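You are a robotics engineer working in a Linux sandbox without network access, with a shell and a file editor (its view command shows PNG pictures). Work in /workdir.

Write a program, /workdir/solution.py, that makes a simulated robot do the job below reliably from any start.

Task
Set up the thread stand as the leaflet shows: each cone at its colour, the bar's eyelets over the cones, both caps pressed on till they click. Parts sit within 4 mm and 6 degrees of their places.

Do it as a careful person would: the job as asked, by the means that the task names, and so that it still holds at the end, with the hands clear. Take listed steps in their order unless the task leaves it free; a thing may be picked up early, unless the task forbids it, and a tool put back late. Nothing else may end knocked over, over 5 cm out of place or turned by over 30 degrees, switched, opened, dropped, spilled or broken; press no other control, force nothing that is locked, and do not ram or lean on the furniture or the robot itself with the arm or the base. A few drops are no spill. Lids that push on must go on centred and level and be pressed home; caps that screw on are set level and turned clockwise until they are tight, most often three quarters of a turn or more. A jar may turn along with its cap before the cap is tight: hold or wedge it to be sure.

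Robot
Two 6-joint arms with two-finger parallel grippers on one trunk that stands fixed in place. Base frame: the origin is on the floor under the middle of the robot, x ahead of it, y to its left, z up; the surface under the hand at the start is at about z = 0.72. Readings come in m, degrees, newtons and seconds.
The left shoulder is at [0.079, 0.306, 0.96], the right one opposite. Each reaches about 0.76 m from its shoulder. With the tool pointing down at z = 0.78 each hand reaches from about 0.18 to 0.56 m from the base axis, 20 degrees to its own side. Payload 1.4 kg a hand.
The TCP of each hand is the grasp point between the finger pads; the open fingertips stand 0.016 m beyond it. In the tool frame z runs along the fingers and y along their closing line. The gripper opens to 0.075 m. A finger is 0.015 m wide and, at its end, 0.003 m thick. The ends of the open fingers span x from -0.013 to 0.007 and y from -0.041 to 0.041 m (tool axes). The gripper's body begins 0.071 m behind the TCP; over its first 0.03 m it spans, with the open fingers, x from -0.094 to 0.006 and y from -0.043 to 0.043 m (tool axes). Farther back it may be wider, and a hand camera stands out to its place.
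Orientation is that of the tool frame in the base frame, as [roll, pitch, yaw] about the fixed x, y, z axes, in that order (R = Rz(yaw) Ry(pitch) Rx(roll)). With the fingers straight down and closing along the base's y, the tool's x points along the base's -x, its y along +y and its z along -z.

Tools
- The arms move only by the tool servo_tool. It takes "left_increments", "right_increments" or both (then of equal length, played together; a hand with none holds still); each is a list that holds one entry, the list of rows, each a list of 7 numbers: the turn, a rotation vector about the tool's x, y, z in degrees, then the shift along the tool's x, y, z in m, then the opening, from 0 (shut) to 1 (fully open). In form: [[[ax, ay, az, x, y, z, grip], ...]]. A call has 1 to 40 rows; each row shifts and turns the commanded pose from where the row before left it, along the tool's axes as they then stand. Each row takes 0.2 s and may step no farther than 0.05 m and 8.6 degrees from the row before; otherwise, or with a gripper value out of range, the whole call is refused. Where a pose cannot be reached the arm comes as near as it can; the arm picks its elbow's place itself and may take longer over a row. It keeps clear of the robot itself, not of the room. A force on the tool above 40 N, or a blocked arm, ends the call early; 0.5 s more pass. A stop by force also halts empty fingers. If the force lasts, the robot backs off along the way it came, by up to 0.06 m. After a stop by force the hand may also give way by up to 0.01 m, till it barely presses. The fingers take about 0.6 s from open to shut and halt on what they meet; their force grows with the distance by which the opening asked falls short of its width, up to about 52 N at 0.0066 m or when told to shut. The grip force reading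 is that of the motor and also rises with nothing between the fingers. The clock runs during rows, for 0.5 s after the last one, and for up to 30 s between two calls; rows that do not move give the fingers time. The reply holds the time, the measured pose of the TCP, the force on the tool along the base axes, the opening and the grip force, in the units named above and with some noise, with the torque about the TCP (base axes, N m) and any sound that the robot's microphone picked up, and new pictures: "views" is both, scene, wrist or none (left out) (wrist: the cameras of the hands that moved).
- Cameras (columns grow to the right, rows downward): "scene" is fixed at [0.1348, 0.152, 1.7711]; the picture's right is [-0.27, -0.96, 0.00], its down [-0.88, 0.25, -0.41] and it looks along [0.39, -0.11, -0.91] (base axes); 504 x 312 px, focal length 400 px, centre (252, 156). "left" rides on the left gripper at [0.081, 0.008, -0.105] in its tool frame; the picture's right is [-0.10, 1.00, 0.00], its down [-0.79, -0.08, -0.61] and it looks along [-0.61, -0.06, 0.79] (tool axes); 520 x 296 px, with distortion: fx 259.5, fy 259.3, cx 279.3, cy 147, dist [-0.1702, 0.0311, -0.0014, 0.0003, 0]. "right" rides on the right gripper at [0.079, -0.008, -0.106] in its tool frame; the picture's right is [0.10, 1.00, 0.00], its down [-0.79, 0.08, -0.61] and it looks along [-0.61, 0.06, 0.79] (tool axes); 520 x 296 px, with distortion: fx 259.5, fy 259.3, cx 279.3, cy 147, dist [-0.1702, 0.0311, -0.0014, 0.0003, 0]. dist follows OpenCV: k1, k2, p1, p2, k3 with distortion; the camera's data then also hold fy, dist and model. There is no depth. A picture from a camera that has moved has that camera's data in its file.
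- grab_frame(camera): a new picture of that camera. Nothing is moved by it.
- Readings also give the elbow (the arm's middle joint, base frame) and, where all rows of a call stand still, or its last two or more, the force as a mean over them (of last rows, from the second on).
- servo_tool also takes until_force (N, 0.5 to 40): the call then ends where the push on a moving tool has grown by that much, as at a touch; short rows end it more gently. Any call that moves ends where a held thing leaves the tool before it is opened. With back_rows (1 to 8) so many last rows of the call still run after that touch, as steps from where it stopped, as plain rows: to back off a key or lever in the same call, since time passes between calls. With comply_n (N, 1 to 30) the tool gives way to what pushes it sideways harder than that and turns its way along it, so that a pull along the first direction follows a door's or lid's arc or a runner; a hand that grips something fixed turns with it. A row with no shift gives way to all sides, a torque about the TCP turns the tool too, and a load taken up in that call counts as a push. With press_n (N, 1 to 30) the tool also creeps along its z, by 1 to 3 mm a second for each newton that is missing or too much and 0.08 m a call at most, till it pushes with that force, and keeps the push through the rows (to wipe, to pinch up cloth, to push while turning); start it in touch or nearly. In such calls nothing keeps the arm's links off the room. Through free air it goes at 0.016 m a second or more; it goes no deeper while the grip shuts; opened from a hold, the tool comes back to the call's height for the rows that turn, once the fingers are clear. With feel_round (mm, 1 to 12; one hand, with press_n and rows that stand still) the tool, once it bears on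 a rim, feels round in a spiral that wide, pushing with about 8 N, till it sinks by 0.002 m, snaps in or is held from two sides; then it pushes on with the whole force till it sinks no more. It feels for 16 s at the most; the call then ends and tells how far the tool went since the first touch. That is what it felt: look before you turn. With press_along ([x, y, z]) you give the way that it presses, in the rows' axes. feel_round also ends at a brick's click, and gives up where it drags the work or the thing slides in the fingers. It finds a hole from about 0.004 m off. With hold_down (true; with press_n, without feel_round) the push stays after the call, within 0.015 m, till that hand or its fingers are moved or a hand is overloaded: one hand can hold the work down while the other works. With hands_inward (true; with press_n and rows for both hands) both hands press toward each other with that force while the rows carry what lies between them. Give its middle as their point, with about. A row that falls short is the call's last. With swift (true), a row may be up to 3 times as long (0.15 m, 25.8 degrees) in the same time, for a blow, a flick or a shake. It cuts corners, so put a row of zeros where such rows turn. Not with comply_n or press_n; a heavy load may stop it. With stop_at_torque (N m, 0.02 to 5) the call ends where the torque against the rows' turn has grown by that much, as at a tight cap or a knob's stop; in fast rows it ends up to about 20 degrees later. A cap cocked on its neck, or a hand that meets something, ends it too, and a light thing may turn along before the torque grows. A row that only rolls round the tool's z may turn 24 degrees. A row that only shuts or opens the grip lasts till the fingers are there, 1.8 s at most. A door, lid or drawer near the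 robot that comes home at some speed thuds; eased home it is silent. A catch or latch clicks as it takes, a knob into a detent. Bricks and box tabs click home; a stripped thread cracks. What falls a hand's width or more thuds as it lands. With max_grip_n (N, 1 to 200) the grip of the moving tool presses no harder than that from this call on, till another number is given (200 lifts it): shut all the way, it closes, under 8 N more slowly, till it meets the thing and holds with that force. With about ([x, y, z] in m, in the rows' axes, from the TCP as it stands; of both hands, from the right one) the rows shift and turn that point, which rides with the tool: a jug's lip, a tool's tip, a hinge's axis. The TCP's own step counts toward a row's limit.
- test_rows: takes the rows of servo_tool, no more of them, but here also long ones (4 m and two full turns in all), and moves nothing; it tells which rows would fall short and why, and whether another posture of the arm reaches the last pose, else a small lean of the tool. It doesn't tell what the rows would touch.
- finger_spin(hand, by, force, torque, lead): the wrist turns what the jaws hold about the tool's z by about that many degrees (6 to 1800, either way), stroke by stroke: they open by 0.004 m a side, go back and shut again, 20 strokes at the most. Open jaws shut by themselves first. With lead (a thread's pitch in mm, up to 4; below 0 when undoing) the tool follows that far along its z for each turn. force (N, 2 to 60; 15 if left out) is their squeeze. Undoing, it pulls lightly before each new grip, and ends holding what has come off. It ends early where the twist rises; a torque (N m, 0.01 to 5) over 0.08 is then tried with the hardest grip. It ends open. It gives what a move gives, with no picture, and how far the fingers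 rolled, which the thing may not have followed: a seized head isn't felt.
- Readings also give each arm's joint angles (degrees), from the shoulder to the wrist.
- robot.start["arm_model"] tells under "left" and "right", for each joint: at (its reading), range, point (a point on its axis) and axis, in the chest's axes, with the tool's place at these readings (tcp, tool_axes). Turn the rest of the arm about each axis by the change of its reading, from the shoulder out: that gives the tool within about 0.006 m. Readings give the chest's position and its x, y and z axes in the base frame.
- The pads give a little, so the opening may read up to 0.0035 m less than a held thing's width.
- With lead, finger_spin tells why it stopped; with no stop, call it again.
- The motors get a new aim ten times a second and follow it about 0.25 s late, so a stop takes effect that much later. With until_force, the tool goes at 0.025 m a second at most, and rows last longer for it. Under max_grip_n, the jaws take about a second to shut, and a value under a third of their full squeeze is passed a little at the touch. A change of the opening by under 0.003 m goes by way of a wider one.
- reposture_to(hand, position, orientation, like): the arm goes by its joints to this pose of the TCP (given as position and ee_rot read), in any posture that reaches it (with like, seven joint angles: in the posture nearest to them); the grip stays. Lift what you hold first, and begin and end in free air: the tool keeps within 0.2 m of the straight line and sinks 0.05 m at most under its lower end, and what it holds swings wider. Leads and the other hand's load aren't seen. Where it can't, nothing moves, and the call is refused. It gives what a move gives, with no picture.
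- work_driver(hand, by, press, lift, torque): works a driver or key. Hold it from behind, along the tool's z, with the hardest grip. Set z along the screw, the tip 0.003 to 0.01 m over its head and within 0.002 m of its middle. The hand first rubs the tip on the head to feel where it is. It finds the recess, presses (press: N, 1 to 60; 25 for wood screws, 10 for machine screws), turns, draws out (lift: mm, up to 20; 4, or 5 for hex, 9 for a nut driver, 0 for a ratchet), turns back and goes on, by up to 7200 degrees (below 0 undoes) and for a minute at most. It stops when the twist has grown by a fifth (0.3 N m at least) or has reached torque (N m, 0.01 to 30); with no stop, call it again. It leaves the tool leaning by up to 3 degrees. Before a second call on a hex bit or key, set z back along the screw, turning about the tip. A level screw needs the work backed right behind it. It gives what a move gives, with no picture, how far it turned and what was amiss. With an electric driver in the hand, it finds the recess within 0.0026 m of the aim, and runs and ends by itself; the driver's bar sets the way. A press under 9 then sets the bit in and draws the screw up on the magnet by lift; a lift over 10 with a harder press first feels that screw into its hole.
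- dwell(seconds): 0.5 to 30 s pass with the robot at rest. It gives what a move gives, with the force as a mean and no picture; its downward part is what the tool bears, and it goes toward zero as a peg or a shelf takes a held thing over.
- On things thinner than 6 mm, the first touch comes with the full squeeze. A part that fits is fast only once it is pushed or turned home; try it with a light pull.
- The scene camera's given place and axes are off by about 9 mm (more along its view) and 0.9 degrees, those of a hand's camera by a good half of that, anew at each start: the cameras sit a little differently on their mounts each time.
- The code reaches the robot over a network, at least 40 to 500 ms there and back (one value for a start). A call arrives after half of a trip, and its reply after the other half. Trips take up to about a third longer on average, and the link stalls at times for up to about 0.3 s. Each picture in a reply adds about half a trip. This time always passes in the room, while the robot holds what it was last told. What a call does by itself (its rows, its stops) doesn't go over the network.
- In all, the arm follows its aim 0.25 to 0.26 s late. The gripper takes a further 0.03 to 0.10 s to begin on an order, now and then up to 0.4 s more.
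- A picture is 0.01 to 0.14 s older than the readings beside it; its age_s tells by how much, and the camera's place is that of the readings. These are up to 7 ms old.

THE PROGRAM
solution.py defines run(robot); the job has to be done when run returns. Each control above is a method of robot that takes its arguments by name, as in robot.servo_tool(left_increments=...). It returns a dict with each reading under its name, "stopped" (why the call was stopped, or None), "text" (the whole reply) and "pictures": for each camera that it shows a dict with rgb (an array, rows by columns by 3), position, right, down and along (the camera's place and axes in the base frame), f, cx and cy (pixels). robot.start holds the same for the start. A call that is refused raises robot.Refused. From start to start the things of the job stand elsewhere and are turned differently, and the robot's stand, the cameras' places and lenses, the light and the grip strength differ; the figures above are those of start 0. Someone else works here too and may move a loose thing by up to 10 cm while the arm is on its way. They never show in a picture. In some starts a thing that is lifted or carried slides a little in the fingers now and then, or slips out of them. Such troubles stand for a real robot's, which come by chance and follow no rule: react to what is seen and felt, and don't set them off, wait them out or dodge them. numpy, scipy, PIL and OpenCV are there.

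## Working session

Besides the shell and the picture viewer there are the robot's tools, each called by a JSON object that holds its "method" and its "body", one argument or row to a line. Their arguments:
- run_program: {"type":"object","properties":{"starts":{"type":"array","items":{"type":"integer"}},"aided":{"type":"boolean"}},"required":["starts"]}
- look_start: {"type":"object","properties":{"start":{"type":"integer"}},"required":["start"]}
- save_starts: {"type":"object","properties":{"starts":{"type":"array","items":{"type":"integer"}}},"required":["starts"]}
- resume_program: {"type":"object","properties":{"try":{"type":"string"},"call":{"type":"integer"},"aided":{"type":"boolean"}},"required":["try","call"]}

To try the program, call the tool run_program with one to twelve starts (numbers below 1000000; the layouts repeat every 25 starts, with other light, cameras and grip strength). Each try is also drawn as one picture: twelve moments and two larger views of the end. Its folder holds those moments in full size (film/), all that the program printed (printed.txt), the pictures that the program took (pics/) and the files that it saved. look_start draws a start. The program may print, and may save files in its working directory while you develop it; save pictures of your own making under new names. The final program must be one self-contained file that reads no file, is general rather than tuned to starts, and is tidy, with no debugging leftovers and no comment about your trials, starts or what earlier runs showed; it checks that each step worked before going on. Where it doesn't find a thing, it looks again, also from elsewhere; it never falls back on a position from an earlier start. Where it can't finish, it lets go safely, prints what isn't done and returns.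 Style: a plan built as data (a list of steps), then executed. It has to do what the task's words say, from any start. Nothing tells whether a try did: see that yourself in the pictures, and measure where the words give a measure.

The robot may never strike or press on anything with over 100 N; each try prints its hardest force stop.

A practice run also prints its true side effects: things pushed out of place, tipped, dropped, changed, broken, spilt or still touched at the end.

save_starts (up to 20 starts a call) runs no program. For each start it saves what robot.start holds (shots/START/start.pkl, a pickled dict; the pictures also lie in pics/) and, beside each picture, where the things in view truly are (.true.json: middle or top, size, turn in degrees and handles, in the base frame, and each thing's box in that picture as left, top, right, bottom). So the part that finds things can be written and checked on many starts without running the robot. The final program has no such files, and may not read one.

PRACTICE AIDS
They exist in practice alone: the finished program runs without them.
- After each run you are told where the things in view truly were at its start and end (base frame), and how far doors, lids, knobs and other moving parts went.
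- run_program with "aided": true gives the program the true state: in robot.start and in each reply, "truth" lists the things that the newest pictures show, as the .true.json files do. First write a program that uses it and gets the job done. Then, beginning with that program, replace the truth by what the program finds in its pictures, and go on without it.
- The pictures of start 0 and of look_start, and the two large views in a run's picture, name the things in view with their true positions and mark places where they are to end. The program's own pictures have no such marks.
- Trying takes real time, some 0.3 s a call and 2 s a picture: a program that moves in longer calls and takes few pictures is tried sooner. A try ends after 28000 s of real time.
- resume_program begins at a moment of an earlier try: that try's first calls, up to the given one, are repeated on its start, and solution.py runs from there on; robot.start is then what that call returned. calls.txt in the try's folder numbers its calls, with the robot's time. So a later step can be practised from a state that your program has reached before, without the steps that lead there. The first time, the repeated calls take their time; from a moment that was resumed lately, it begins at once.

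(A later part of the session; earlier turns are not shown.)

```bash
cd /workdir; cat src/h_job.py
```

```text
# ---------------------------------------------------------------- the job

# A step brings a part to its seat. Heights in mm, over what carries the part: of the seat, and of the tip or rim
# that the part has to pass. It is aimed to within so many mm.
Step = namedtuple('Step', 'part index height tip within')

PLAN = [
    [Step('pad', i, PLATE, SPINDLE_TOP, 1.8) for i in range(4)],
    [Step('holder', i, PLATE + PAD, SPINDLE_TOP, 1.5) for i in range(4)],
    [Step('cone', i, PLATE + PAD, SPINDLE_TOP, 3.0) for i in (3, 2, 1, 0)],
    [Step('mast', i, PLATE, SOCKET_TOP, 1.0) for i in (0, 1)],
    [Step('bar', 0, SHOULDER, MAST_TOP, 1.8)],
    [Step('cap', i, SHOULDER + BAR, MAST_TOP, 1.4) for i in (0, 1)],
]

# Where the hands go to look round: x, y, z, azimuth and tilt.
VIEWS = {
    'right': [(0.36, -0.13, 0.97, 30, 0), (0.40, -0.04, 0.93, 25, 5), (0.46, -0.30, 0.92, 0, 10),
              (0.33, -0.33, 0.94, -25, 0), (0.33, -0.29, 0.97, 0, -5)],
    'left': [(0.36, 0.15, 0.99, -25, 0), (0.42, 0.15, 0.98, 25, 25), (0.42, 0.30, 0.99, 5, 20),
             (0.30, 0.33, 0.98, 20, 5), (0.31, 0.29, 1.02, 0, 0)],
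}
MORE_VIEWS = {
    'right': [(0.52, -0.36, 0.90, -12, 25), (0.52, -0.28, 0.90, 8, 25), (0.40, -0.37, 0.90, 12, 0),
              (0.27, -0.2, 0.92, 0, -10), (0.30, -0.02, 0.95, 15, -10)],
    'left': [(0.48, 0.33, 0.98, -10, 20), (0.27, 0.2, 0.98, 0, -10), (0.38, 0.36, 0.98, -20, 0)],
}
HOVER = 5 * MM
PRESSES = (8, 12, 16, 20, 25)
ASIDES = [np.zeros(3)] * 3 + [(1 + 0.25 * i) * MM * turn(Z, 2.4 * i)[:3, X] for i in range(7)]
SLIDES = ((2.5, 4), (7, 12), (16, 30))
MOST_MOVES = 24


class Stuck(Exception):
    """The job can't be finished."""


def view_pose(view):
    return shift(view[:3]) @ pointing(view[3] * DEG, view[4] * DEG)


def entry(step):
    return (step.tip - step.height) * MM


def play_in_hand(grip, mm, degrees):
    """A doubt about a part's pose, given along and about the grip's own level axes."""
    carry = adjoint(shift(np.array(grip.point) * MM) @ turn(Z, (grip.azimuth or 0) * DEG))
    return carry @ spread(mm, degrees * np.array([1, 1, grip.azimuth is not None])) @ carry.T


def gripping(arm, grip):
    return max(grip.width - 7, 0.15 * grip.width) < arm.opening / MM < grip.width + 5


class Job:
    def __init__(self, robot):
        self.scene = Scene(robot.start)
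        self.mover = Mover(robot, self.scene)
        self.seated = {}
        self.sought = set()
        self.origin = None
        self.trim = np.zeros(3)

    def say(self, *words):
        pass

    def checkpoint(self):
        pass

    # -------- looking round

    def park(self, arm):
        if norm(place_of(arm.pose) - place_of(arm.rest[6])) > 0.08:
            self.mover.travel(arm, arm.rest[6], snap=False)

    def tour(self, views, enough=lambda: False, hunt=()):
        for arm in self.scene.arms:
            for view in views[arm.side]:
                if enough():
                    return
                with contextlib.suppress(Mishap):
                    self.park(self.scene.other(arm))
                    self.mover.travel(arm, view_pose(view), WIDEST)
                    self.mover.look(arm, hunt=hunt)
                    self.say('view', view, self.scene.lacking())

    def survey(self):
        self.tour(VIEWS, hunt=WANTED)
        self.tour(MORE_VIEWS, lambda: not self.scene.lacking(), WANTED)
        if self.scene.base is None:
            raise Stuck('the stand is not in sight')

    def look_at(self, points, side, distance, **interests):
        """Looks at the points from about so far, and from about so many degrees aside of the nearer arm."""
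        for arm in sorted(self.scene.arms, key=lambda arm: norm(place_of(arm.root) - points.mean(0))):
            facing = bearing(points.mean(0) - place_of(arm.root)) + side * DEG
            with contextlib.suppress(Mishap):
                self.park(self.scene.other(arm))
                pose = viewpoint(self.scene, arm, points, lambda azimuth, dip, away:
                                 np.cos(dip - 55 * DEG) * (1.5 + np.cos(azimuth - facing)) / (abs(away - distance) + 0.25))
                if pose is not None:
                    self.mover.travel(arm, pose, WIDEST)
                    self.say('look at', points.mean(0), arm.side, side, place_of(arm.camera.pose))
                    return self.mover.look(arm, **interests)
        return {}

    def seek(self, kind):
        """Looks for a missing part: round the place where it was last, then everywhere."""
        scene, lead = self.scene, self.scene.leads.pop(kind, None)

        def found():
            for thing in scene.loose(kind):
                if thing in scene.things and thing.sightings < 2 and kind in scene.astray:
                    self.study(thing)
            return kind not in scene.lacking()

        self.say('seek', kind, lead)
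        for side, distance in ((0, 0.3), (60, 0.25), (-60, 0.25)) if lead is not None else ():
            if not found():
                self.look_at(circle((*lead[:2], TABLE + 0.02), 0.05), side, distance)
        for views in (VIEWS, MORE_VIEWS):
            self.tour(views, found)
        self.say('found', found(), [(t.middle, lean(t.pose) / DEG, t.sightings) for t in scene.loose(kind)])
        scene.leads.pop(kind, None)

    def study(self, thing):
        """Finds a part anew from close by, which tells better how it lies, and looks from another side too."""
        points = apply(thing.pose, thing.shape.probes[0][1])
        self.scene.remove(thing)
        for side in (-30, 40):
            self.look_at(points, side, 0.15 + thing.shape.size)
        for other in self.scene.loose(thing.kind):
            other.sightings += norm(other.middle - thing.middle) < 0.03

    # -------- seats

    def kind_for(self, step):
        return self.scene.label_cones()[step.index] if step.part == 'cone' else step.part

    def carrier(self, step):
        """The thing that the part rides on, and the part's pose on it."""
        masts = [self.seated.get(('mast', i)) for i in range(2)]
        if step.part == 'cap':
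            return masts[step.index], shift(step.height * MM * UP)
        if step.part == 'bar':
            a, b = (apply(inverse(self.scene.base.pose) @ mast.pose, step.tip * MM * UP) for mast in masts)
            return self.scene.base, shift((a + b) / 2 - entry(step) * UP) @ turn(Z, bearing(a - b) - np.pi / 2)
        x, y = (SOCKET_X, SOCKETS[step.index]) if step.part == 'mast' else (0, SPINDLES[step.index])
        return self.scene.base, shift(np.array([x, y, step.height]) * MM)

    def seat(self, step):
        carrier, local = self.carrier(step)
        return carrier.pose @ local

    def offsets(self, step, thing):
        """Where the part's openings are, from the tips that they have to meet."""
        holes = np.array([(0, y, 0) for y in (SOCKETS if step.part == 'bar' else (0,))]) * MM
        return apply(thing.pose, holes) - apply(self.seat(step), holes + entry(step) * UP)

    def sits(self, step, thing):
        off = self.offsets(step, thing) + entry(step) * UP
        return norm(off, axis=1).max() < 3.5 * MM and lean(thing.pose) < 5 * DEG

    def tool_for(self, arm, step, offset):
        """The tool's pose that holds the part upright, at this offset from the tips."""
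        seat, thing = self.seat(step), arm.held
        goal = shift(apply(seat, entry(step) * UP) + offset)
        return goal @ turn(Z, heading(seat if step.part == 'bar' else thing.pose)) @ inverse(thing.local)

    # -------- taking and leaving

    def sight(self, arm, thing):
        """Looks at a part that is about to be taken; it may have been moved meanwhile."""
        shifts = [on_table(thing.shape, thing.pose, mm) for mm in (4, 12)]
        verdict = self.mover.look(arm, focus=thing, shifts=shifts).get(thing)
        if verdict is False:
            self.scene.lose(thing)
            self.mover.look(arm)
        if thing not in self.scene.things:
            raise Mishap(f'the {thing.kind} is not where it was')

    def reach_for(self, move):
        """Brings the open fingers round the part."""
        arm, thing, grip = move.arm, move.thing, move.grip
        self.park(self.scene.other(arm))
        over = backed_off(thing.pose @ move.hold)
        top = apply(thing.pose, thing.shape.hull)[:, 2].max()
        higher = raised(over, np.clip(top + 0.035 - place_of(over)[2], 0, 0.03))
        self.mover.travel(arm, higher if arm.joints_for(higher)[1] > 0 and thing.kind != 'mast' else over, gape(grip))
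        self.sight(arm, thing)
        trim = np.zeros(3)
        for attempt in range(6):
            goal = shift(trim) @ thing.pose @ move.hold
            way = [backed_off(goal, 0.015), goal] if attempt else [goal]
            q, room = arm.joints_for(blended(arm.pose, thing.pose @ move.hold, np.linspace(0.2, 1, 5)))
            if room.min() < -6 * DEG or self.scene.clearance(arm, q, gape(grip), [thing]).min() < -4 * MM:
                raise Mishap(f'the way to the {thing.kind} is not free')
            self.mover.glide(arm, *way, free=thing.kind != 'pad', snap=True)
            self.sight(arm, thing)
            off = place_of(arm.pose) - place_of(thing.pose @ move.hold)
            self.say('grasp off', off / MM, 'strain %.1f' % (norm(arm.strain) / DEG))
            if norm(off[:2]) < (2.8 + 0.3 * attempt) * MM and -grip.leeway[0] < off[2] / MM < grip.leeway[1] + 0.2 * attempt:
                return
            if norm(arm.strain) > 1.5 * DEG:
                break
            trim = np.clip(trim - 0.6 * off, -8 * MM, 8 * MM)
        if norm(off) > 6 * MM:
            raise Mishap(f'the fingers did not get round the {thing.kind}')

    def pick(self, move):
        arm, thing, grip, belief = move.arm, move.thing, move.grip, self.scene.belief
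        belief.spin(thing, heading(inverse(thing.pose) @ move.pick))
        thing.tries += 1
        self.scene.letdowns.append(thing.pose @ move.hold)
        self.reach_for(move)
        self.mover.set_grip(arm, 0, max_grip_n=grip.force)
        self.say('opening', arm.opening / MM)
        if not gripping(arm, grip):
            belief.loosen(thing, on_table(thing.shape, thing.pose, 4))
            raise Mishap(f'the fingers missed the {thing.kind}')
        self.origin = thing.pose
        self.centre(arm, thing, grip)
        belief.attach(thing, arm)
        belief.loosen(thing, play_in_hand(grip, 0.3, 0.6))
        arm.held, arm.hold = thing, grip

    def centre(self, arm, thing, grip):
        """The closing fingers have drawn the part to their middle."""
        belief = self.scene.belief
        point = np.array(grip.point) * MM
        turns = np.array([2, 0.3, 2]) if lies(thing.pose) or grip.azimuth is not None else np.array([1, 0.3, 2])
        belief.loosen(thing, play_in_hand(grip, np.array([0.6, 3, 0.1]), turns))
        local = inverse(arm.pose) @ thing.pose
        across = local[1, :3]
        slope = np.r_[across, np.cross(point, across)]
        belief.absorb(arm, thing, shift((0, -apply(local, point)[1], 0)) @ local, np.outer(slope, slope) / (0.5 * MM) ** 2)

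    def lift(self, arm):
        height = lift_height(self.scene, arm.held)
        if height:
            self.mover.glide(arm, raised(arm.pose, height))
        if not gripping(arm, arm.hold):
            raise Mishap(f'the {arm.held.kind} has slipped')

    def check_hold(self, arm):
        """Looks at the part in the hand, which may have slid or dropped out."""
        thing = arm.held
        slight, *slides = [play_in_hand(arm.hold, mm * np.array([0.8, 0.1, 1]), degrees * np.array([0.2, 1, 0.2]))
                           for mm, degrees in ((0.15, 0.2), *SLIDES)]
        self.scene.belief.loosen(thing, slight)
        before = thing.local
        verdict = self.mover.look(arm, focus=thing, shifts=slides).get(thing)
        self.say('held', verdict, to_twist(inverse(before) @ thing.local) * UNITS)
        if verdict is False or not gripping(arm, arm.hold):
            raise Mishap(f'the {thing.kind} has slipped')

    def withdraw(self, arm):
        """Opens the fingers a little, at a second try if the first is stopped, and draws them back."""
        opening = arm.opening + 0.012
        try:
            self.mover.set_grip(arm, opening)
        except Mishap:
            self.mover.set_grip(arm, opening)
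        self.mover.glide(arm, backed_off(arm.pose, 0.035), snap=True)

    def let_go(self, arm, parent):
        self.scene.belief.attach(arm.held, parent)
        arm.held = None
        self.withdraw(arm)

    def lower(self, arm, goal):
        """Takes the held part down to a pose, or as far as it goes."""
        thing = arm.held
        for _ in range(3):
            before = thing.middle[2]
            self.mover.glide(arm, goal @ inverse(thing.local))
            left = thing.middle[2] - apply(goal, thing.shape.middle)[2]
            self.say('lower', (place_of(thing.pose) - place_of(goal)) / MM)
            if left < 3 * MM or before - thing.middle[2] < 0.5 * MM:
                return

    def put_down(self, arm, spot, check=True):
        """Sets the held part down."""
        thing = arm.held
        if arm.hold in PINCHES.get(thing.kind, ()):
            self.mover.glide(arm, raised(spot, 2 * MM) @ inverse(thing.local), pace=3 * MM)
        else:
            self.lift(arm)
            self.mover.travel(arm, raised(spot, 0.04 if thing.kind == 'mast' else 0.025) @ inverse(thing.local))
            if check:
                self.check_hold(arm)
            self.lower(arm, raised(spot, -MM))
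        self.let_go(arm, None)
        pose = shift((thing.middle - apply(spot, thing.shape.middle)) * (1, 1, 0)) @ spot
        self.scene.belief.reset(thing, None, pose, on_table(thing.shape, pose, 2.5))
        thing.tries = 0
        self.sight(arm, thing)

    # -------- fitting a part

    def post_watch(self, arm, step):
        """Sends the other hand to where its camera sees the held part's lower end from the side."""
        other, mouth = self.scene.other(arm), apply(self.seat(step), entry(step) * UP)
        points = np.concatenate([circle(mouth + height * UP, 0.015) for height in (-0.012, 0.002)])
        facing = heading(arm.held.pose)
        pose = viewpoint(self.scene, other, points, lambda azimuth, dip, away:
                         (0.3 + np.abs(np.sin(azimuth - facing))) * np.sqrt(np.cos(dip)) / (away + 0.1))
        if pose is not None:
            with contextlib.suppress(Mishap):
                self.mover.travel(other, pose, WIDEST)
                self.say('watch', place_of(pose), norm(place_of(other.camera.pose) - mouth), self.offsets(step, arm.held)[0] / MM)
                self.mover.look(other)
                self.say('watched', self.offsets(step, arm.held)[0] / MM)
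                return other
        return None

    def aim(self, arm, step, aside, watch):
        """Holds the part just over the tips, and aside of them as told."""
        for attempt in range(5):
            goal = self.tool_for(arm, step, aside + self.trim + HOVER * UP)
            low = self.offsets(step, arm.held)[:, 2].min() < HOVER + 6 * MM
            self.mover.glide(arm, *[raised(goal, 10 * MM)] * int(low), goal, pace=4 * MM, free=True)
            if watch:
                self.mover.look(watch)
            off = self.offsets(step, arm.held) - aside - HOVER * UP
            self.trim = np.clip(self.trim - 0.5 * off.mean(0), -8 * MM, 8 * MM)
            self.say('aim', off[0] / MM, '%.1f deg' % (lean(arm.held.pose) / DEG))
            if norm(off[:, :2], axis=1).max() < (step.within + 0.2 * attempt) * MM and off[:, 2].max() < 4 * MM:
                return

    def engage(self, arm, step, aside):
        """Goes down over the tips, and pushes more where they have begun to enter. True if the part has gone on."""
        depth = reach = min(10 * MM, entry(step))
        for push in range(3):
            self.mover.glide(arm, self.tool_for(arm, step, aside + self.trim - depth * UP), pace=2.5 * MM, snap=True)
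            self.check_hold(arm)
            off = self.offsets(step, arm.held)
            sunk, beside = -off[:, 2].max(), norm(off[:, :2], axis=1).max()
            self.say('engage', off[0] / MM)
            if self.mover.clicked or sunk > 0.55 * reach:
                return self.mover.clicked or beside < 7 * MM
            if sunk > 2 * MM and beside < 3.5 * MM:
                depth += 4 * MM
            elif push or beside > 5 * MM:
                break
        return False

    def press(self, arm, forces, home):
        """Presses the held part down, harder each time, till it is home."""
        if not home():
            for force in forces:
                self.mover.bear(arm, place_of(arm.held.pose), force)
                self.say('press', force, place_of(arm.held.pose) / MM, self.mover.reply[arm.side + '_wrist_force'])
                if home():
                    break
            self.mover.bear(arm, place_of(arm.held.pose), 0)

    def thread_on(self, arm, step):
        """Carries the held part over its seat, and takes it down onto it."""
        thing, watch = arm.held, None
        self.lift(arm)
        (cost,), (put,) = rate_seat(self.scene, arm, arm.hold, inverse(thing.local)[None], self.seat(step), entry(step))
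        if not np.isfinite(cost):
            raise Mishap(f'the {thing.kind} lies badly in the hand')
        self.mover.travel(arm, raised(put, entry(step) + 0.018) @ inverse(thing.local))
        self.check_hold(arm)
        self.trim = np.zeros(3)
        for attempt, aside in enumerate(ASIDES):
            if attempt == 2:
                watch = self.post_watch(arm, step)
            self.aim(arm, step, aside, watch)
            if self.engage(arm, step, aside):
                break
        else:
            raise Mishap(f'the {thing.kind} does not go on')
        if not self.mover.clicked:
            self.lower(arm, self.tool_for(arm, step, -(entry(step) + MM) * UP) @ thing.local)

        def over_seat():
            return self.offsets(step, thing)[:, 2].max() + entry(step)

        if step.part == 'cap':
            self.press(arm, PRESSES, lambda: self.mover.clicked)
        else:
            self.press(arm, PRESSES[:2], lambda: over_seat() < 7 * MM)
        if not self.mover.clicked and (step.part == 'cap' or over_seat() > 12 * MM):
            raise Mishap(f'the {thing.kind} does not go home')

    def fit(self, arm, step):
        """Seats the held part, lets go and looks whether it sits."""
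        thing, scene = arm.held, self.scene
        carrier, local = self.carrier(step)
        scene.nooks[thing.kind] = [(carrier, local)]
        for tries_left in (2, 1, 0):
            try:
                self.thread_on(arm, step)
                break
            except Mishap as mishap:
                self.say('mishap in fit:', mishap)
                if self.mover.clicked:
                    break
                if not tries_left or not gripping(arm, arm.hold):
                    raise
        self.let_go(arm, carrier)
        local = local if step.part == 'bar' else local @ turn(Z, heading(thing.local))
        scene.belief.reset(thing, carrier, local, spread(np.array([0.5, 0.5, 2]), np.array([0.7, 0.7, 0.3 * (step.part == 'bar')])))
        if self.mover.clicked:
            self.accept(step, thing)
        interests = dict(focus=thing, shifts=[spread(np.array([1, 1, 10]), np.array([2, 2, 0]))])
        verdict = self.mover.look(arm, **interests).get(thing)
        for side in (40, -40):
            if not verdict and thing in scene.loose():
                verdict = self.look_at(apply(thing.pose, thing.shape.probes[0][1]), side, 0.2, **interests).get(thing)
        self.say('seated', verdict, to_twist(inverse(local) @ thing.local) * UNITS)

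    def accept(self, step, thing):
        thing.seat, self.seated[step.part, step.index] = step, thing
        self.scene.nooks.pop(thing.kind, None)
        self.mover.clicked = False

    # -------- the plan

    def free_hands(self):
        """After a mishap: a part that is still held goes back to where it was, and the hands open and draw back."""
        for arm in self.scene.arms:
            with contextlib.suppress(Mishap):
                if arm.held is not None and gripping(arm, arm.hold):
                    self.put_down(arm, self.origin, check=False)
            if arm.held is not None:
                self.scene.astray.add(arm.held.kind)
                self.scene.lose(arm.held)
                arm.held = None
            with contextlib.suppress(Mishap):
                if arm.grip == 0:
                    self.withdraw(arm)
                    self.mover.look(arm)

    def open_steps(self, stage):
        """The steps of the stage that aren't done; a cap is done only by its click."""
        for step in stage:
            for thing in self.scene.loose(self.kind_for(step)):
                if (step.part, step.index) not in self.seated and step.part != 'cap' and self.sits(step, thing):
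                    self.accept(step, thing)
        return [step for step in stage if (step.part, step.index) not in self.seated]

    def choose_among(self, steps, parts):
        """The first step for which there is a fair move with one of the parts, else the one with the cheapest."""
        options = [(NO_MOVE, steps[0])]
        for effort, step in itertools.product(range(3), steps):
            things = [thing for thing in parts if thing.kind == self.kind_for(step)]
            if things:
                options.append((best_move(self.scene, things, self.seat(step), entry(step), effort), step))
                if options[-1][0].cost < FAIR_COST + effort:
                    break
        return min(options, key=lambda option: option[0].cost)

    def choose(self, steps):
        """The next move and its step. A part that has dropped onto the stand goes first."""
        loose = self.scene.loose()
        for parts in (list(filter(self.scene.on_plate, loose)), loose):
            move, step = self.choose_among(steps, parts)
            if move is not NO_MOVE:
                return move, step
        return best_pull(self.scene, self.scene.loose(step.part)), step

    def advance(self, steps):
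        """Makes one move toward one of the steps, or looks for a part that is missing."""
        scene = self.scene
        missed = [kind for kind in scene.lacking() if kind in scene.leads]
        if missed:
            return self.seek(missed[0])
        move, step = self.choose(steps)
        if move is NO_MOVE:
            kind = self.kind_for(steps[0])
            if kind in self.sought:
                raise Stuck(f'no {kind} is in sight and in reach')
            self.sought.add(kind)
            scene.astray.add(kind)
            for thing in scene.loose(kind):
                scene.lose(thing)
            return self.seek(kind)
        self.say('==', step[:2], 'direct' if move.spot is None else ('relay', place_of(move.spot), lean(move.spot) / DEG), move.arm.side, move.grip.point, 'cost %.2f' % move.cost, 'tilt %.0f' % (np.arccos(-move.hold[2, 2]) / DEG), place_of(move.thing.pose), 'lean %.0f' % (lean(move.thing.pose) / DEG))
        self.pick(move)
        self.sought.clear()
        self.mover.clicked = False
        if move.spot is None:
            self.fit(move.arm, step)
        else:
            self.put_down(move.arm, move.spot)
        scene.letdowns.pop()

    def do_stage(self, stage):
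        for _ in range(MOST_MOVES):
            steps = self.open_steps(stage)
            if not steps:
                return
            self.checkpoint()
            try:
                self.advance(steps)
            except Mishap as mishap:
                self.say('MISHAP', mishap)
                self.free_hands()
        if self.open_steps(stage):
            raise Stuck(f'the {stage[0].part} step failed again and again')

    def work(self):
        try:
            if self.scene.base is None:
                self.survey()
            for stage in PLAN:
                self.do_stage(stage)
        except Stuck as reason:
            undone = [f'{step.part} {step.index + 1}' for stage in PLAN for step in stage if step[:2] not in self.seated]
            print(f'Stopped, as {reason}. Not done: {", ".join(undone)}.')
        for arm in self.scene.arms:
            with contextlib.suppress(Mishap):
                self.park(arm)


UNITS = np.array([1e3] * 3 + [1 / DEG] * 3)


def run(robot):
    Job(robot).work()
```

```bash
cd /workdir; cat src/f_move.py src/g_plan.py; cat harness.py
```

```text
# ---------------------------------------------------------------- moving

STIFFNESS = np.array([80.0, 80, 80, 10, 10, 10])
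WIDEST = 0.075
WEIGHTS = {**dict.fromkeys(CONES, 0.55), 'mast': 0.5, 'bar': 0.5}


class Mishap(Exception):
    """A step didn't go as planned."""


def eased(count):
    return (1 - np.cos(np.arange(1, count + 1) * np.pi / count)) / 2


def blended(a, b, shares):
    """Poses on the straight way from a to b."""
    return a @ from_twist(np.outer(shares, to_twist(inverse(a) @ b)))


def torques_for(q, point, force):
    """The joint torques for an upward force at a point of the tool frame."""
    frames = forward(q)
    push = force * frames[6, 2, :3]
    return jacobian(frames).T @ np.r_[push, np.cross(point, push)]


def sag(arm, q):
    """How far the weight of the held part bends the joints."""
    if arm.held is None:
        return 0
    return torques_for(q, apply(arm.held.local, arm.held.shape.middle), WEIGHTS.get(arm.held.kind, 0)) / STIFFNESS


class Mover:
    """Moves the arms by their joints, leading each joint by what its friction holds back."""

    def __init__(self, robot, scene):
        self.robot, self.scene = robot, scene
        self.reply = robot.start
        self.unseen = None
        self.clicked = False

    def call(self, control, **arguments):
        self.unseen = None
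        try:
            self.reply = control(**arguments)
        except self.robot.Refused as refusal:
            raise Mishap(str(refusal)) from refusal
        self.clicked |= any(sound in str(self.reply.get('heard')) for sound in ('snap', 'click'))
        return self.reply['stopped'] or ('a place is out of reach' if 'out of reach' in self.reply['text'] else None)

    def play(self, arm, commands, snap=False, **options):
        """Sends the joints through these commands, with a picture at the end if asked."""
        path = [arm.command]
        for command in commands:
            step = to_twist(inverse(forward(path[-1])[6]) @ forward(command)[6])
            count = int(max(norm(step[:3]) / 0.045, norm(step[3:]) / (7.5 * DEG))) + 1
            path += list(np.linspace(path[-1], command, count + 1)[1:])
        poses = forward(np.array(path))[:, 6]
        steps = [to_twist(step) for step in inverse(poses[:-1]) @ poses[1:]]
        rows = [[*map(float, step[3:] / DEG), *map(float, step[:3]), float(arm.grip)] for step in steps]
        for first in range(0, len(rows), 40):
            options[arm.side + '_increments'] = [rows[first:first + 40]]
            options['views'] = 'wrist' if snap and first + 40 >= len(rows) else 'none'
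            sent, stopped = path[first + 1:first + 41], self.call(self.robot.servo_tool, **options)
            arm.follow(self.reply, [] if stopped else sent)
            if stopped:
                arm.command, arm.adrift = arm.q.copy(), True
                raise Mishap(stopped)
            arm.command = sent[-1]
        self.unseen = arm if snap else None

    def anchor(self, arm):
        """Makes the pose that the arm has its commanded one, which isn't told at the start or after a stop."""
        if arm.adrift:
            self.play(arm, [arm.command])
            position, orientation, like = (self.reply[f'{arm.side}_{name}'] for name in ('position', 'ee_rot', 'joint angles'))
            with contextlib.suppress(Mishap):
                self.call(self.robot.reposture_to, hand=arm.side, position=position, orientation=orientation, like=like)
                arm.command, arm.adrift = arm.q.copy(), False
                arm.follow(self.reply)

    def look(self, arm, **interests):
        """Takes in the picture that the last move ended with, or else a new one."""
        if self.unseen is not arm:
            self.play(arm, [arm.command], snap=True)
        self.unseen = None
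        return self.scene.see(arm, self.reply['pictures'][arm.side], **interests)

    def set_grip(self, arm, opening, **options):
        arm.grip = float(np.clip(opening / WIDEST, 0, 1))
        self.play(arm, [arm.command] * 2, **options)

    def trace(self, arm, path, free, snap):
        """Follows a path of joint readings that begins where the arm is; in free air it learns the joints' lag."""
        lead, slack, last, commands = np.clip(arm.command - arm.q - sag(arm, arm.q), *(1.5 * arm.lead)), arm.slack, arm.q, []
        for q in path:
            lead = np.where(q > last, np.minimum(lead + 30 * (q - last), np.maximum(lead, arm.lead[1])),
                            np.maximum(lead + 30 * (q - last), np.minimum(lead, arm.lead[0])))
            slack, last = np.clip(slack + (q - last) / (0.04 * DEG), -1, 1), q
            commands.append(q + lead + sag(arm, q) + (slack - arm.slack) * PLAY)
        last_stretch = path[-1] - np.array([arm.q] + list(path))[-12:]
        self.play(arm, commands + commands[-1:] * (8 if path[-1][2] < STRETCHED else 1), snap)
        if free and not arm.adrift:
            for side, way in enumerate((-1, 1)):
                steady = (np.diff(way * last_stretch, axis=0) < 1e-6).all(0) & (way * last_stretch[0] > 2 * DEG)
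                arm.lead[side] += 0.15 * steady * np.clip(arm.command - arm.q - sag(arm, arm.q) - arm.lead[side], -DEG, DEG)

    def glide(self, arm, *goals, pace=6 * MM, free=False, snap=False):
        """Takes the fingers along straight lines through the goals."""
        poses, here = [], arm.pose
        for goal in goals:
            step = to_twist(inverse(here) @ goal)
            count = int(max(norm(step[:3]) / pace, norm(step[3:]) / (pace * 4))) + 3
            poses, here = poses + list(blended(here, goal, eased(count))), goal
        path, room = arm.joints_for(np.array(poses), arm.slack)
        if room.min() < -9 * DEG:
            raise Mishap('a place is out of reach')
        self.trace(arm, path, free, snap)

    def bear(self, arm, point, force, rows=5):
        """Presses straight down at a point with so many newtons; 0 takes the push off again."""
        torques = torques_for(arm.q, apply(inverse(arm.pose), point), -1)
        command = arm.q + force * torques / STIFFNESS + FRICTION * np.tanh(20 * torques) * (force > 0)
        self.play(arm, list(np.linspace(arm.command, command, rows + 1)[1:]) + [command])

    def route(self, arm, goal, opening, ignore=()):
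        """Joint readings to pass through on a way to the goal that keeps clear of everything."""
        load = None if arm.held is None else apply(arm.held.local, arm.held.shape.hull)
        ends = np.array([arm.q, goal])
        poses = arm.true_frames(ends)[:, 6]
        end_gaps = self.scene.clearance(arm, ends, opening, ignore, load)
        vias = []
        for end, pose in zip(ends, poses):
            inward = (place_of(arm.root) - place_of(pose)) * (1, 1, 0)
            moves = [up * UP + back * inward / norm(inward)
                     for up in (0, 0.03, 0.06, 0.1, 0.15) for back in (0, 0.05, 0.1, 0.17)]
            q, room = arm.joints_for(shift(moves[1:]) @ pose)
            vias.append([tuple(end)] + [tuple(via) for via in q[room > 0]])

        @functools.cache
        def tip(q):
            return place_of(arm.true_frames(np.array(q))[6])

        @functools.cache
        def spare(a, b):
            q = np.linspace(a, b, int(max(norm(tip(a) - tip(b)) / 0.012, np.abs(np.subtract(a, b)).max() / 0.08)) + 2)
            away = norm(place_of(arm.true_frames(q)[:, 6:]) - place_of(poses), axis=2)
            need = np.minimum((end_gaps - MM + 0.25 * away).min(1), 0.016)
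            return (self.scene.clearance(arm, q, opening, ignore, load) - need).min()

        ways = [(tuple(arm.q), a, b, tuple(goal)) for a in vias[0] for b in vias[1]]
        ways.sort(key=lambda way: sum(norm(tip(a) - tip(b)) + 0.02 for a, b in zip(way, way[1:]) if a != b))
        for allowance in (0, 5 * MM, 10 * MM):
            for way in ways:
                if all(spare(way[i], way[i + 1]) > -allowance for i in (0, 2, 1)):
                    return [np.array(b) for a, b in zip(way, way[1:]) if a != b]
        raise Mishap('there is no free way')

    def travel(self, arm, goal, opening=None, ignore=(), snap=True):
        """Goes to a pose round whatever is in the way."""
        self.anchor(arm)
        q, room = arm.joints_for(goal, arm.slack)
        if room < -6 * DEG:
            raise Mishap('a place is out of reach')
        if self.scene.base is None:
            way = [q]
        else:
            way = self.route(arm, q, max(arm.opening, opening or 0), ignore)
        if opening is not None:
            arm.grip = opening / WIDEST
        path = [arm.q]
        for via in way:
            step = to_twist(inverse(forward(path[-1])[6]) @ forward(via)[6])
            count = int(max(norm(step[:3]) / 0.028, norm(step[3:]) / (4.7 * DEG))) + 3
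            path += list(path[-1] + np.outer(eased(count), via - path[-1])) + [via]
        self.trace(arm, path[1:] or path, True, snap)



# ---------------------------------------------------------------- choosing how to hold a part

# In mm: the point of the part that is gripped, where that lies in the tool frame, the width there, and how much
# lower and higher the fingers may stand. A round part has no azimuth. A less sure grip has a cost. The open
# fingers have some width to spare.
Grip = namedtuple('Grip', 'point tool width leeway azimuth force cost roll spare', defaults=[0, 20])
# A move takes a thing, whose frame is turned to the pose pick, either to its seat or to a spot on the table.
Move = namedtuple('Move', 'cost thing arm grip hold pick spot')

FINGERTIP = (1, 0, 11)
GRIPS = {
    'pad': [Grip((0, 0, 7.8), FINGERTIP, 51, (3, 0.9), None, 30, 0)],
    'holder': [Grip((0, 0, 17), (0, 0, 9), 27, (3.5, 2.5), None, 30, 0),
               Grip((0, 0, 23.5), (3, 0, 12), 25, (3.5, 1.5), None, 20, 0.6)],
    **{cone: [Grip((0, 0, 60), (-3, 0, 2), 40, (4, 4), None, 35, 0)] for cone in CONES},
    'mast': [Grip((0, 0, 148), (-2, 0, 4), 13.5, (4, 4), None, 200, 0),
             Grip((0, 0, 128), (-2, 0, 4), 13.5, (4, 4), None, 200, 0.05),
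             Grip((0, 0, 145), FINGERTIP, 13.5, (3, 1.5), None, 200, 0.4)],
    'bar': [Grip((0, 0, 8.5), FINGERTIP, 22, (3, 1.5), azimuth, 200, 0) for azimuth in (90, -90)]
    + [Grip((-31, y, 7.6), FINGERTIP, 3, (3, 1), 0, 200, 0.5) for y in (-37.5, 37.5)],
    'cap': [Grip((0, 0, 10), FINGERTIP, 19, (1.5, 1.5), None, 200, 0),
            Grip((0, 0, 7), FINGERTIP, 19, (1.5, 1.5), None, 200, 0.3)],
}
# Grips for a part in a tight place; good only for moving it to a better one.
SNUG = {
    kind: [grip._replace(point=point, tool=FINGERTIP, width=width, cost=0.7, spare=10)
           for grip in GRIPS[kind][:2 if kind == 'bar' else 1] for point, width in places]
    for kind, places in {
        'pad': [((0, 0, 7.8), 51)],
        'holder': [((0, 0, 7), 27), ((0, 0, 15), 27), ((0, 0, 24), 25)],
        **dict.fromkeys(CONES, [((0, 0, 30), 47), ((0, 0, 50), 42), ((0, 0, 70), 38)]),
        'mast': [((0, 0, z), 13.5) for z in (50, 80, 110)],
        'bar': [((0, y, 8.5), 22) for y in (-60, 0, 60)],
        'cap': [((0, 0, 8), 19)],
    }.items()
}
# Grips that reach farther, short of a part's middle or with a rolled hand; good only for drawing it over the table.
PINCHES = {
    'pad': [Grip((-short, 0, 7.8), FINGERTIP, 47, (3, 0.9), None, 10, short / 10) for short in (6, 11, 16)],
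    'holder': [Grip((0, 0, 23), (0, 0, depth), 27, (3.5, 2), None, 7, roll / 50 + depth / 3 - 2, roll * side, 16)
               for depth in (6, 9, 12) for roll in (25, 32, 39, 46) for side in (1, -1)],
}
TILTS = np.r_[-175:45:5, 45:70:2.5, 70:181:5] * DEG
SPINS = np.add.outer((0, 180), (0, 8, -8, 16, -16, 28, -28, 42, -42, 60, -60, 80, -80)).ravel() * DEG
NO_MOVE = Move(np.inf, *[None] * 6)
BACK_OFF = 0.05
FAIR_COST, RELAY_COST = 1.0, 0.4


def hold_for(grip, tilt):
    """The tool's pose in the part's frame."""
    facing = pointing((grip.azimuth or 0) * DEG, tilt) @ turn(Z, grip.roll * DEG)
    return shift(np.array(grip.point) * MM) @ facing @ shift(-np.array(grip.tool) * MM)


def backed_off(tool, distance=BACK_OFF):
    """The pose from which the fingers come in."""
    way = UP - tool[..., :3, 2]
    return shift(distance * way / (norm(way, axis=-1, keepdims=True) + 1e-9)) @ tool


def gape(grip):
    """How wide the fingers open to take a part."""
    return min(WIDEST, (grip.width + grip.spare) * MM)


@functools.cache
def hold_costs(kind, grip):
    """The cost of the grip at each tilt; endless where the part would meet the hand."""
    balls = hand_balls(round(gape(grip), 3))
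    gaps = [(SHAPES[kind].distance(apply(hold, balls[:, :3])) - balls[:, 3]).min() for hold in hold_for(grip, TILTS)]
    costs = grip.cost + 0.3 * np.minimum(np.abs(TILTS - (50 if kind == 'mast' else 25) * DEG), 2)
    return np.where(np.array(gaps) > MM, costs, np.inf)


def rate_holds(scene, arm, grip, holds, poses, rise, ignore, opening, wanted=True):
    """For each pose of a part and each wanted hold: what it costs to have the hand there, and the part's best turn."""
    poses = poses[:, None]
    if grip.azimuth is None:
        ahead = np.where(lies(poses)[..., None], -UP, (place_of(poses) - place_of(arm.root)) * (1, 1, 0))
        poses = poses @ turn(Z, bearing(np.einsum('...ji,...j->...i', poses[..., :3, :3], ahead)) + SPINS)
    tools, balls = poses[:, :, None] @ holds, hand_balls(round(opening, 3))
    askew = np.abs(tools[..., 2, 1] - holds[:, 2, 1])
    able = (tools[..., 2, 2] < 0.1) & (askew < 0.3) & wanted
    able[able] = (tools[able][:, 2, :3] @ balls[:, :3].T - balls[:, 3]).min(1) + tools[able][:, 2, 3] > TABLE - 2 * MM
    tools = tools[able]
    q, room = arm.joints_for(np.stack([tools, raised(tools, rise / 2), raised(tools, rise), backed_off(tools)], 1))
    room, gap = room.min(1), np.zeros(len(tools))
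    if (room > 0).any():
        gap[room > 0] = scene.clearance(arm, q[room > 0].reshape(-1, 6), opening, ignore, alone=True).reshape(-1, 4).min(1)
    across = np.maximum(-np.sign(arm.root[1, 3]) * q[:, 0, 0] - 35 * DEG, 0)
    cost = (np.maximum(1 - gap / 0.012, 0) + 0.4 * np.maximum(1 - room / (15 * DEG), 0) + 5 * across ** 2
            + 0.25 * norm(q[:, 0, 4:], axis=1) * (grip.azimuth is None) + 3 * askew[able] + (gap < 1.5 * MM))
    for letdown in scene.letdowns:
        cost += 0.7 * np.exp(-(((tools - letdown)[:, :3] / (0.5, 0.5, 0.5, 0.03)) ** 2).sum((1, 2)))
    costs = np.full(able.shape, np.inf)
    costs[able] = np.where(gap > 0.2 * MM, cost, np.inf)
    return costs.min(1), poses[np.arange(len(poses))[:, None], costs.argmin(1)]


def rate_seat(scene, arm, grip, holds, seat, entry, ignore=(), wanted=True):
    costs, poses = rate_holds(scene, arm, grip, holds, raised(seat, 8 * MM)[None], entry + 7 * MM, ignore,
                              (grip.width + 10) * MM, wanted)
    return costs[0], raised(poses[0], -8 * MM)


def lift_height(scene, thing):
    """How far a part has to rise to be clear of the table and of what it stands on or in."""
    points = apply(thing.pose, thing.shape.hull)
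    for height in (0, 0.03, 0.05):
        lifted = points + height * UP
        if lifted[:, 2].min() > TABLE + 0.02 and scene.distance(lifted, [thing]).min() > 0.012:
            return height
    return 0.08


def resting_places(scene, kind, ignore):
    """Some roomy places on the table where a part of this kind can be put down, in each of its stances."""
    shape, chosen, dice = SHAPES[kind], [], np.random.default_rng(2)
    spots = shift(scene.free_spots(0.03, 0.035, 0.02 + min(shape.size, 0.026), ignore))
    for stance in STANCES[kind]:
        if lean(stance) > 120 * DEG or (kind == 'mast' and not lies(stance)):
            continue
        yaws = np.arange(0, 360, 30 if kind in OBLONG or lies(stance) else 360) * DEG
        poses = (spots[:, None] @ turn(Z, yaws) @ stance).reshape(-1, 4, 4)
        hulls = apply(poses, shape.hull[::3])
        inside = apply(inverse(scene.base.pose), hulls)[..., :2]
        rim = np.minimum(inside - TABLE_TOP[0], TABLE_TOP[1] - inside).min((1, 2))
        room = np.minimum(scene.distance(hulls, ignore).min(1), rim + (0.03 if kind in OBLONG else 0))
        poses, room, best = poses[room > 0.018], room[room > 0.018], set()
        awkward = np.abs([norm((place_of(poses) - place_of(arm.root))[:, :2], axis=1) - 0.38 for arm in scene.arms])
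        for stretch in (*awkward, awkward.max(0)):
            best.update(np.argsort(-room + 0.4 * stretch + dice.uniform(0, 0.03, len(room)))[:6 if len(yaws) == 1 else 22])
        chosen += list(poses[sorted(best)])
    return np.reshape(chosen, (-1, 4, 4))


def best_move(scene, things, seat, entry, effort):
    """The first move of the cheapest way that brings one of the things to the seat.

    With an effort of 1 the way may lead by the table, with one of 2 it may begin with a snug grip.
    """
    kind, gone = things[0].kind, things if len(things) == 1 else []
    spots = resting_places(scene, kind, gone) if effort else np.zeros((0, 4, 4))
    ways = [(arm, grip, hold_for(grip, TILTS)) for arm in scene.arms for grip in GRIPS[kind] + SNUG[kind] * (effort > 1)]
    holding = np.array([hold_costs(kind, grip) for _, grip, _ in ways])
    seatable = np.isfinite(holding) & [(apply(holds, FINGER * MM)[..., 2].min(1) > -0.5 * MM) & (grip in GRIPS[kind])
                                       for _, grip, holds in ways]
    to_seat = holding + [rate_seat(scene, *way, seat, entry, gone, wanted)[0] for way, wanted in zip(ways, seatable)]
    at_spots, turned = map(np.array, zip(*[rate_holds(scene, *way, spots, 0.03, gone, gape(way[1]), np.isfinite(costs))
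                                           for way, costs in zip(ways, holding)]))
    onward = to_seat
    for _ in range(2):
        from_spots = (at_spots + onward[:, None]).min((0, 2)) + RELAY_COST
        by_spots = holding[:, None] + at_spots + from_spots[:, None]
        onward = np.minimum(to_seat, by_spots.min(1, initial=np.inf))
    best = NO_MOVE
    for thing, (i, (arm, grip, holds)) in itertools.product(things, enumerate(ways)):
        costs, picks = rate_holds(scene, arm, grip, holds, thing.pose[None], lift_height(scene, thing), [thing], gape(grip),
                                  np.isfinite(onward[i]))
        costs = costs[0] + onward[i] + 0.5 * (thing.sightings < 2) + thing.misses + 0.5 * thing.tries
        k = costs.argmin()
        if costs[k] < best.cost:
            spot = turned[i, by_spots[i, :, k].argmin(), k] if onward[i, k] < to_seat[i, k] else None
            best = Move(costs[k], thing, arm, grip, holds[k], picks[0, k], spot)
    return best


def best_pull(scene, things):
    """The cheapest move that draws one of the things nearer, for when none can be taken where it is."""
    best = NO_MOVE
    for thing, arm in itertools.product(things, scene.arms):
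        inward = bearing(place_of(arm.root) - thing.middle) + np.arange(-45, 46, 15) * DEG
        pulls = np.multiply.outer(np.arange(1, 9) * 5 * MM, turn(Z, inward)[:, :3, X])
        free = np.cumprod(scene.distance(apply(shift(pulls) @ thing.pose, thing.shape.hull), [thing]).min(2) > 0.01, 0)
        gains = free * (pulls @ turn(Z, inward.mean())[:3, X])
        for grip in PINCHES.get(thing.kind, ()) if gains.any() else ():
            holds = hold_for(grip, TILTS)
            (costs,), (picks,) = rate_holds(scene, arm, grip, holds, thing.pose[None], 0, [thing], gape(grip))
            costs = costs + hold_costs(thing.kind, grip)
            k = costs.argmin()
            if costs[k] < best.cost:
                best = Move(costs[k], thing, arm, grip, holds[k], picks[k], shift(pulls.reshape(-1, 3)[gains.argmax()]) @ picks[k])
    return best


def viewpoint(scene, arm, points, worth):
    """The pose from which the arm's camera sees the points best; worth rates a view's azimuth, dip and distance."""
    target = points.mean(0)
    swerve, dip, distance = (a.ravel() for a in np.meshgrid(
        np.arange(-90, 91, 10) * DEG, np.arange(15, 86, 10) * DEG, (0.18, 0.22, 0.27, 0.33, 0.4, 0.48)))
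    azimuth = bearing(target - place_of(arm.root)) + swerve
    eyes = target - distance[:, None] * pointing(azimuth, np.pi / 2 - dip)[:, :3, 2]
    tools = shift(eyes) @ pointing(azimuth, 70 * DEG - dip) @ shift(-place_of(arm.camera.local))
    q, room = arm.joints_for(tools)
    values = worth(azimuth, dip, distance) * (1 - 0.1 * np.abs(swerve)) * (room > 6 * DEG)
    best, best_value = None, 0
    for i in np.argsort(-values):
        if values[i] <= best_value:
            break
        if scene.clearance(arm, q[i:i + 1], WIDEST)[0] > 0.017:
            value = values[i] * scene.in_sight(arm, eyes[i], points).mean()
            if value > best_value:
                best, best_value = tools[i], value
    return best

# ======== development harness (not part of the final program)
import pickle, os, sys, time, traceback, glob
np.set_printoptions(suppress=True, linewidth=170, precision=2)
class _Log:
    def __init__(s, robot): s.r = robot; s.start = robot.start; s.Refused = robot.Refused; s.log = [('start', {}, robot.start)]
    def __getattr__(s, n):
        f = getattr(s.r, n)
        def g(**k):
            try: r = f(**k)
            except s.Refused as e: _say(None, 'REFUSED', n, e); raise
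            s.log.append((n, k, r))
            if r.get('stopped'): _say(None, 'STOPPED', r['stopped'])
            for l in r['text'].split('\n'):
                if any(w in l.lower() for w in ('sound', 'click', 'thud', 'heard', 'fell short', 'microphone')): _say(None, 'TEXT', l)
            return r
        return g
class _P(pickle.Pickler):
    def persistent_id(s, o):
        if isinstance(o, _Log): return 'robot'
        if isinstance(o, type) and o.__name__ in globals() and globals()[o.__name__] is o: return 'class ' + o.__name__
class _U(pickle.Unpickler):
    def persistent_load(s, i): return _G['robot'] if i == 'robot' else globals()[i[6:]]
_G = dict(base=0, views=[], notes=[])
def _n(): return _G['base'] + len(_G['robot'].log) - 1
def _say(self, *w): print(_n(), *w, file=_G['out'], flush=True)
def _checkpoint(self):
    os.makedirs('ck', exist_ok=True); r = self.mover.reply; self.mover.reply = {k: v for k, v in r.items() if k != 'pictures'}
    album, self.scene.album = self.scene.album, []
    with open('ck/%d.pkl' % _n(), 'wb') as f: _P(f).dump(self)
    self.scene.album = album
    _say(None, 'CHECKPOINT t=%.0f real=%.0f' % (r['time'], time.time() - _G['t0']))
_see = Scene.see
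def _see2(self, arm, data, *a, **k):
    _G['notes'] = []; v = _see(self, arm, data, *a, **k)
    _G['views'].append(dict(n=_n(), side=arm.side, data=data, camera=arm.camera.pose.copy(), mount=arm.camera.local.copy(), opening=arm.opening, notes=_G['notes'],
        things=[(t.kind, t.pose.copy(), v.get(t), isinstance(t.parent, Arm), t.seat is not None) for t in self.things]))
    bad = [n for n in _G['notes'] if n[3] >= 0 and n[5] in [id(t) for t, x in v.items() if x is False]]
    if bad: _say(None, '   misses', [n[:5] for n in bad])
    return v
Scene.see = _see2; Job.say = _say; Job.checkpoint = _checkpoint
Scene.note = lambda s, t, f, b, sh: _G['notes'].append((t.kind, round(float(f.score), 2), f.count, round(float(b), 1), round(sh, 2), id(t)))
def _patch(job):
    S = job.scene
    for t in [t for t in S.things if t.kind == 'trunk']: S.remove(t)
    if not hasattr(S, 'leaflet'):
        S.leaflet = [t for t in S.things if t.kind == 'leaflet'][0]; S.leaflet_votes = -100 * np.abs(place_of(LEAFLET_PLACES)[:, Y]); S.leaflet.local = LEAFLET_PLACES[50]
    S.album=[]
    for a in job.scene.arms:
        if not hasattr(a, 'rest'): a.rest = a.true_frames(REST * (np.sign(a.root[1, 3]), 1, 1, 1, 1, 1))
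def run(robot):
    robot = _G['robot'] = _Log(robot); _G['out'] = open('out.txt', 'w'); _G['t0'] = time.time()
    try:
        if RESUME:
            _G['base'] = RESUME[1]; job = _U(open('/workdir/runs/%s/ck/%d.pkl' % RESUME, 'rb')).load()
            _patch(job)
        else: job = Job(robot)
        job.work()
    except BaseException as e:
        traceback.print_exc(file=_G['out']); print('ENDED BY', repr(e)[:200])
    finally:
        pickle.dump([(n, k, {a: b for a, b in r.items() if a != 'pictures' or i == 0}) for i, (n, k, r) in enumerate(robot.log)], open('log.pkl', 'wb'))
        pickle.dump(_G['views'], open('views.pkl', 'wb')); _say(None, 'END real=%.0f' % (time.time() - _G['t0'])); _G['out'].close()
```

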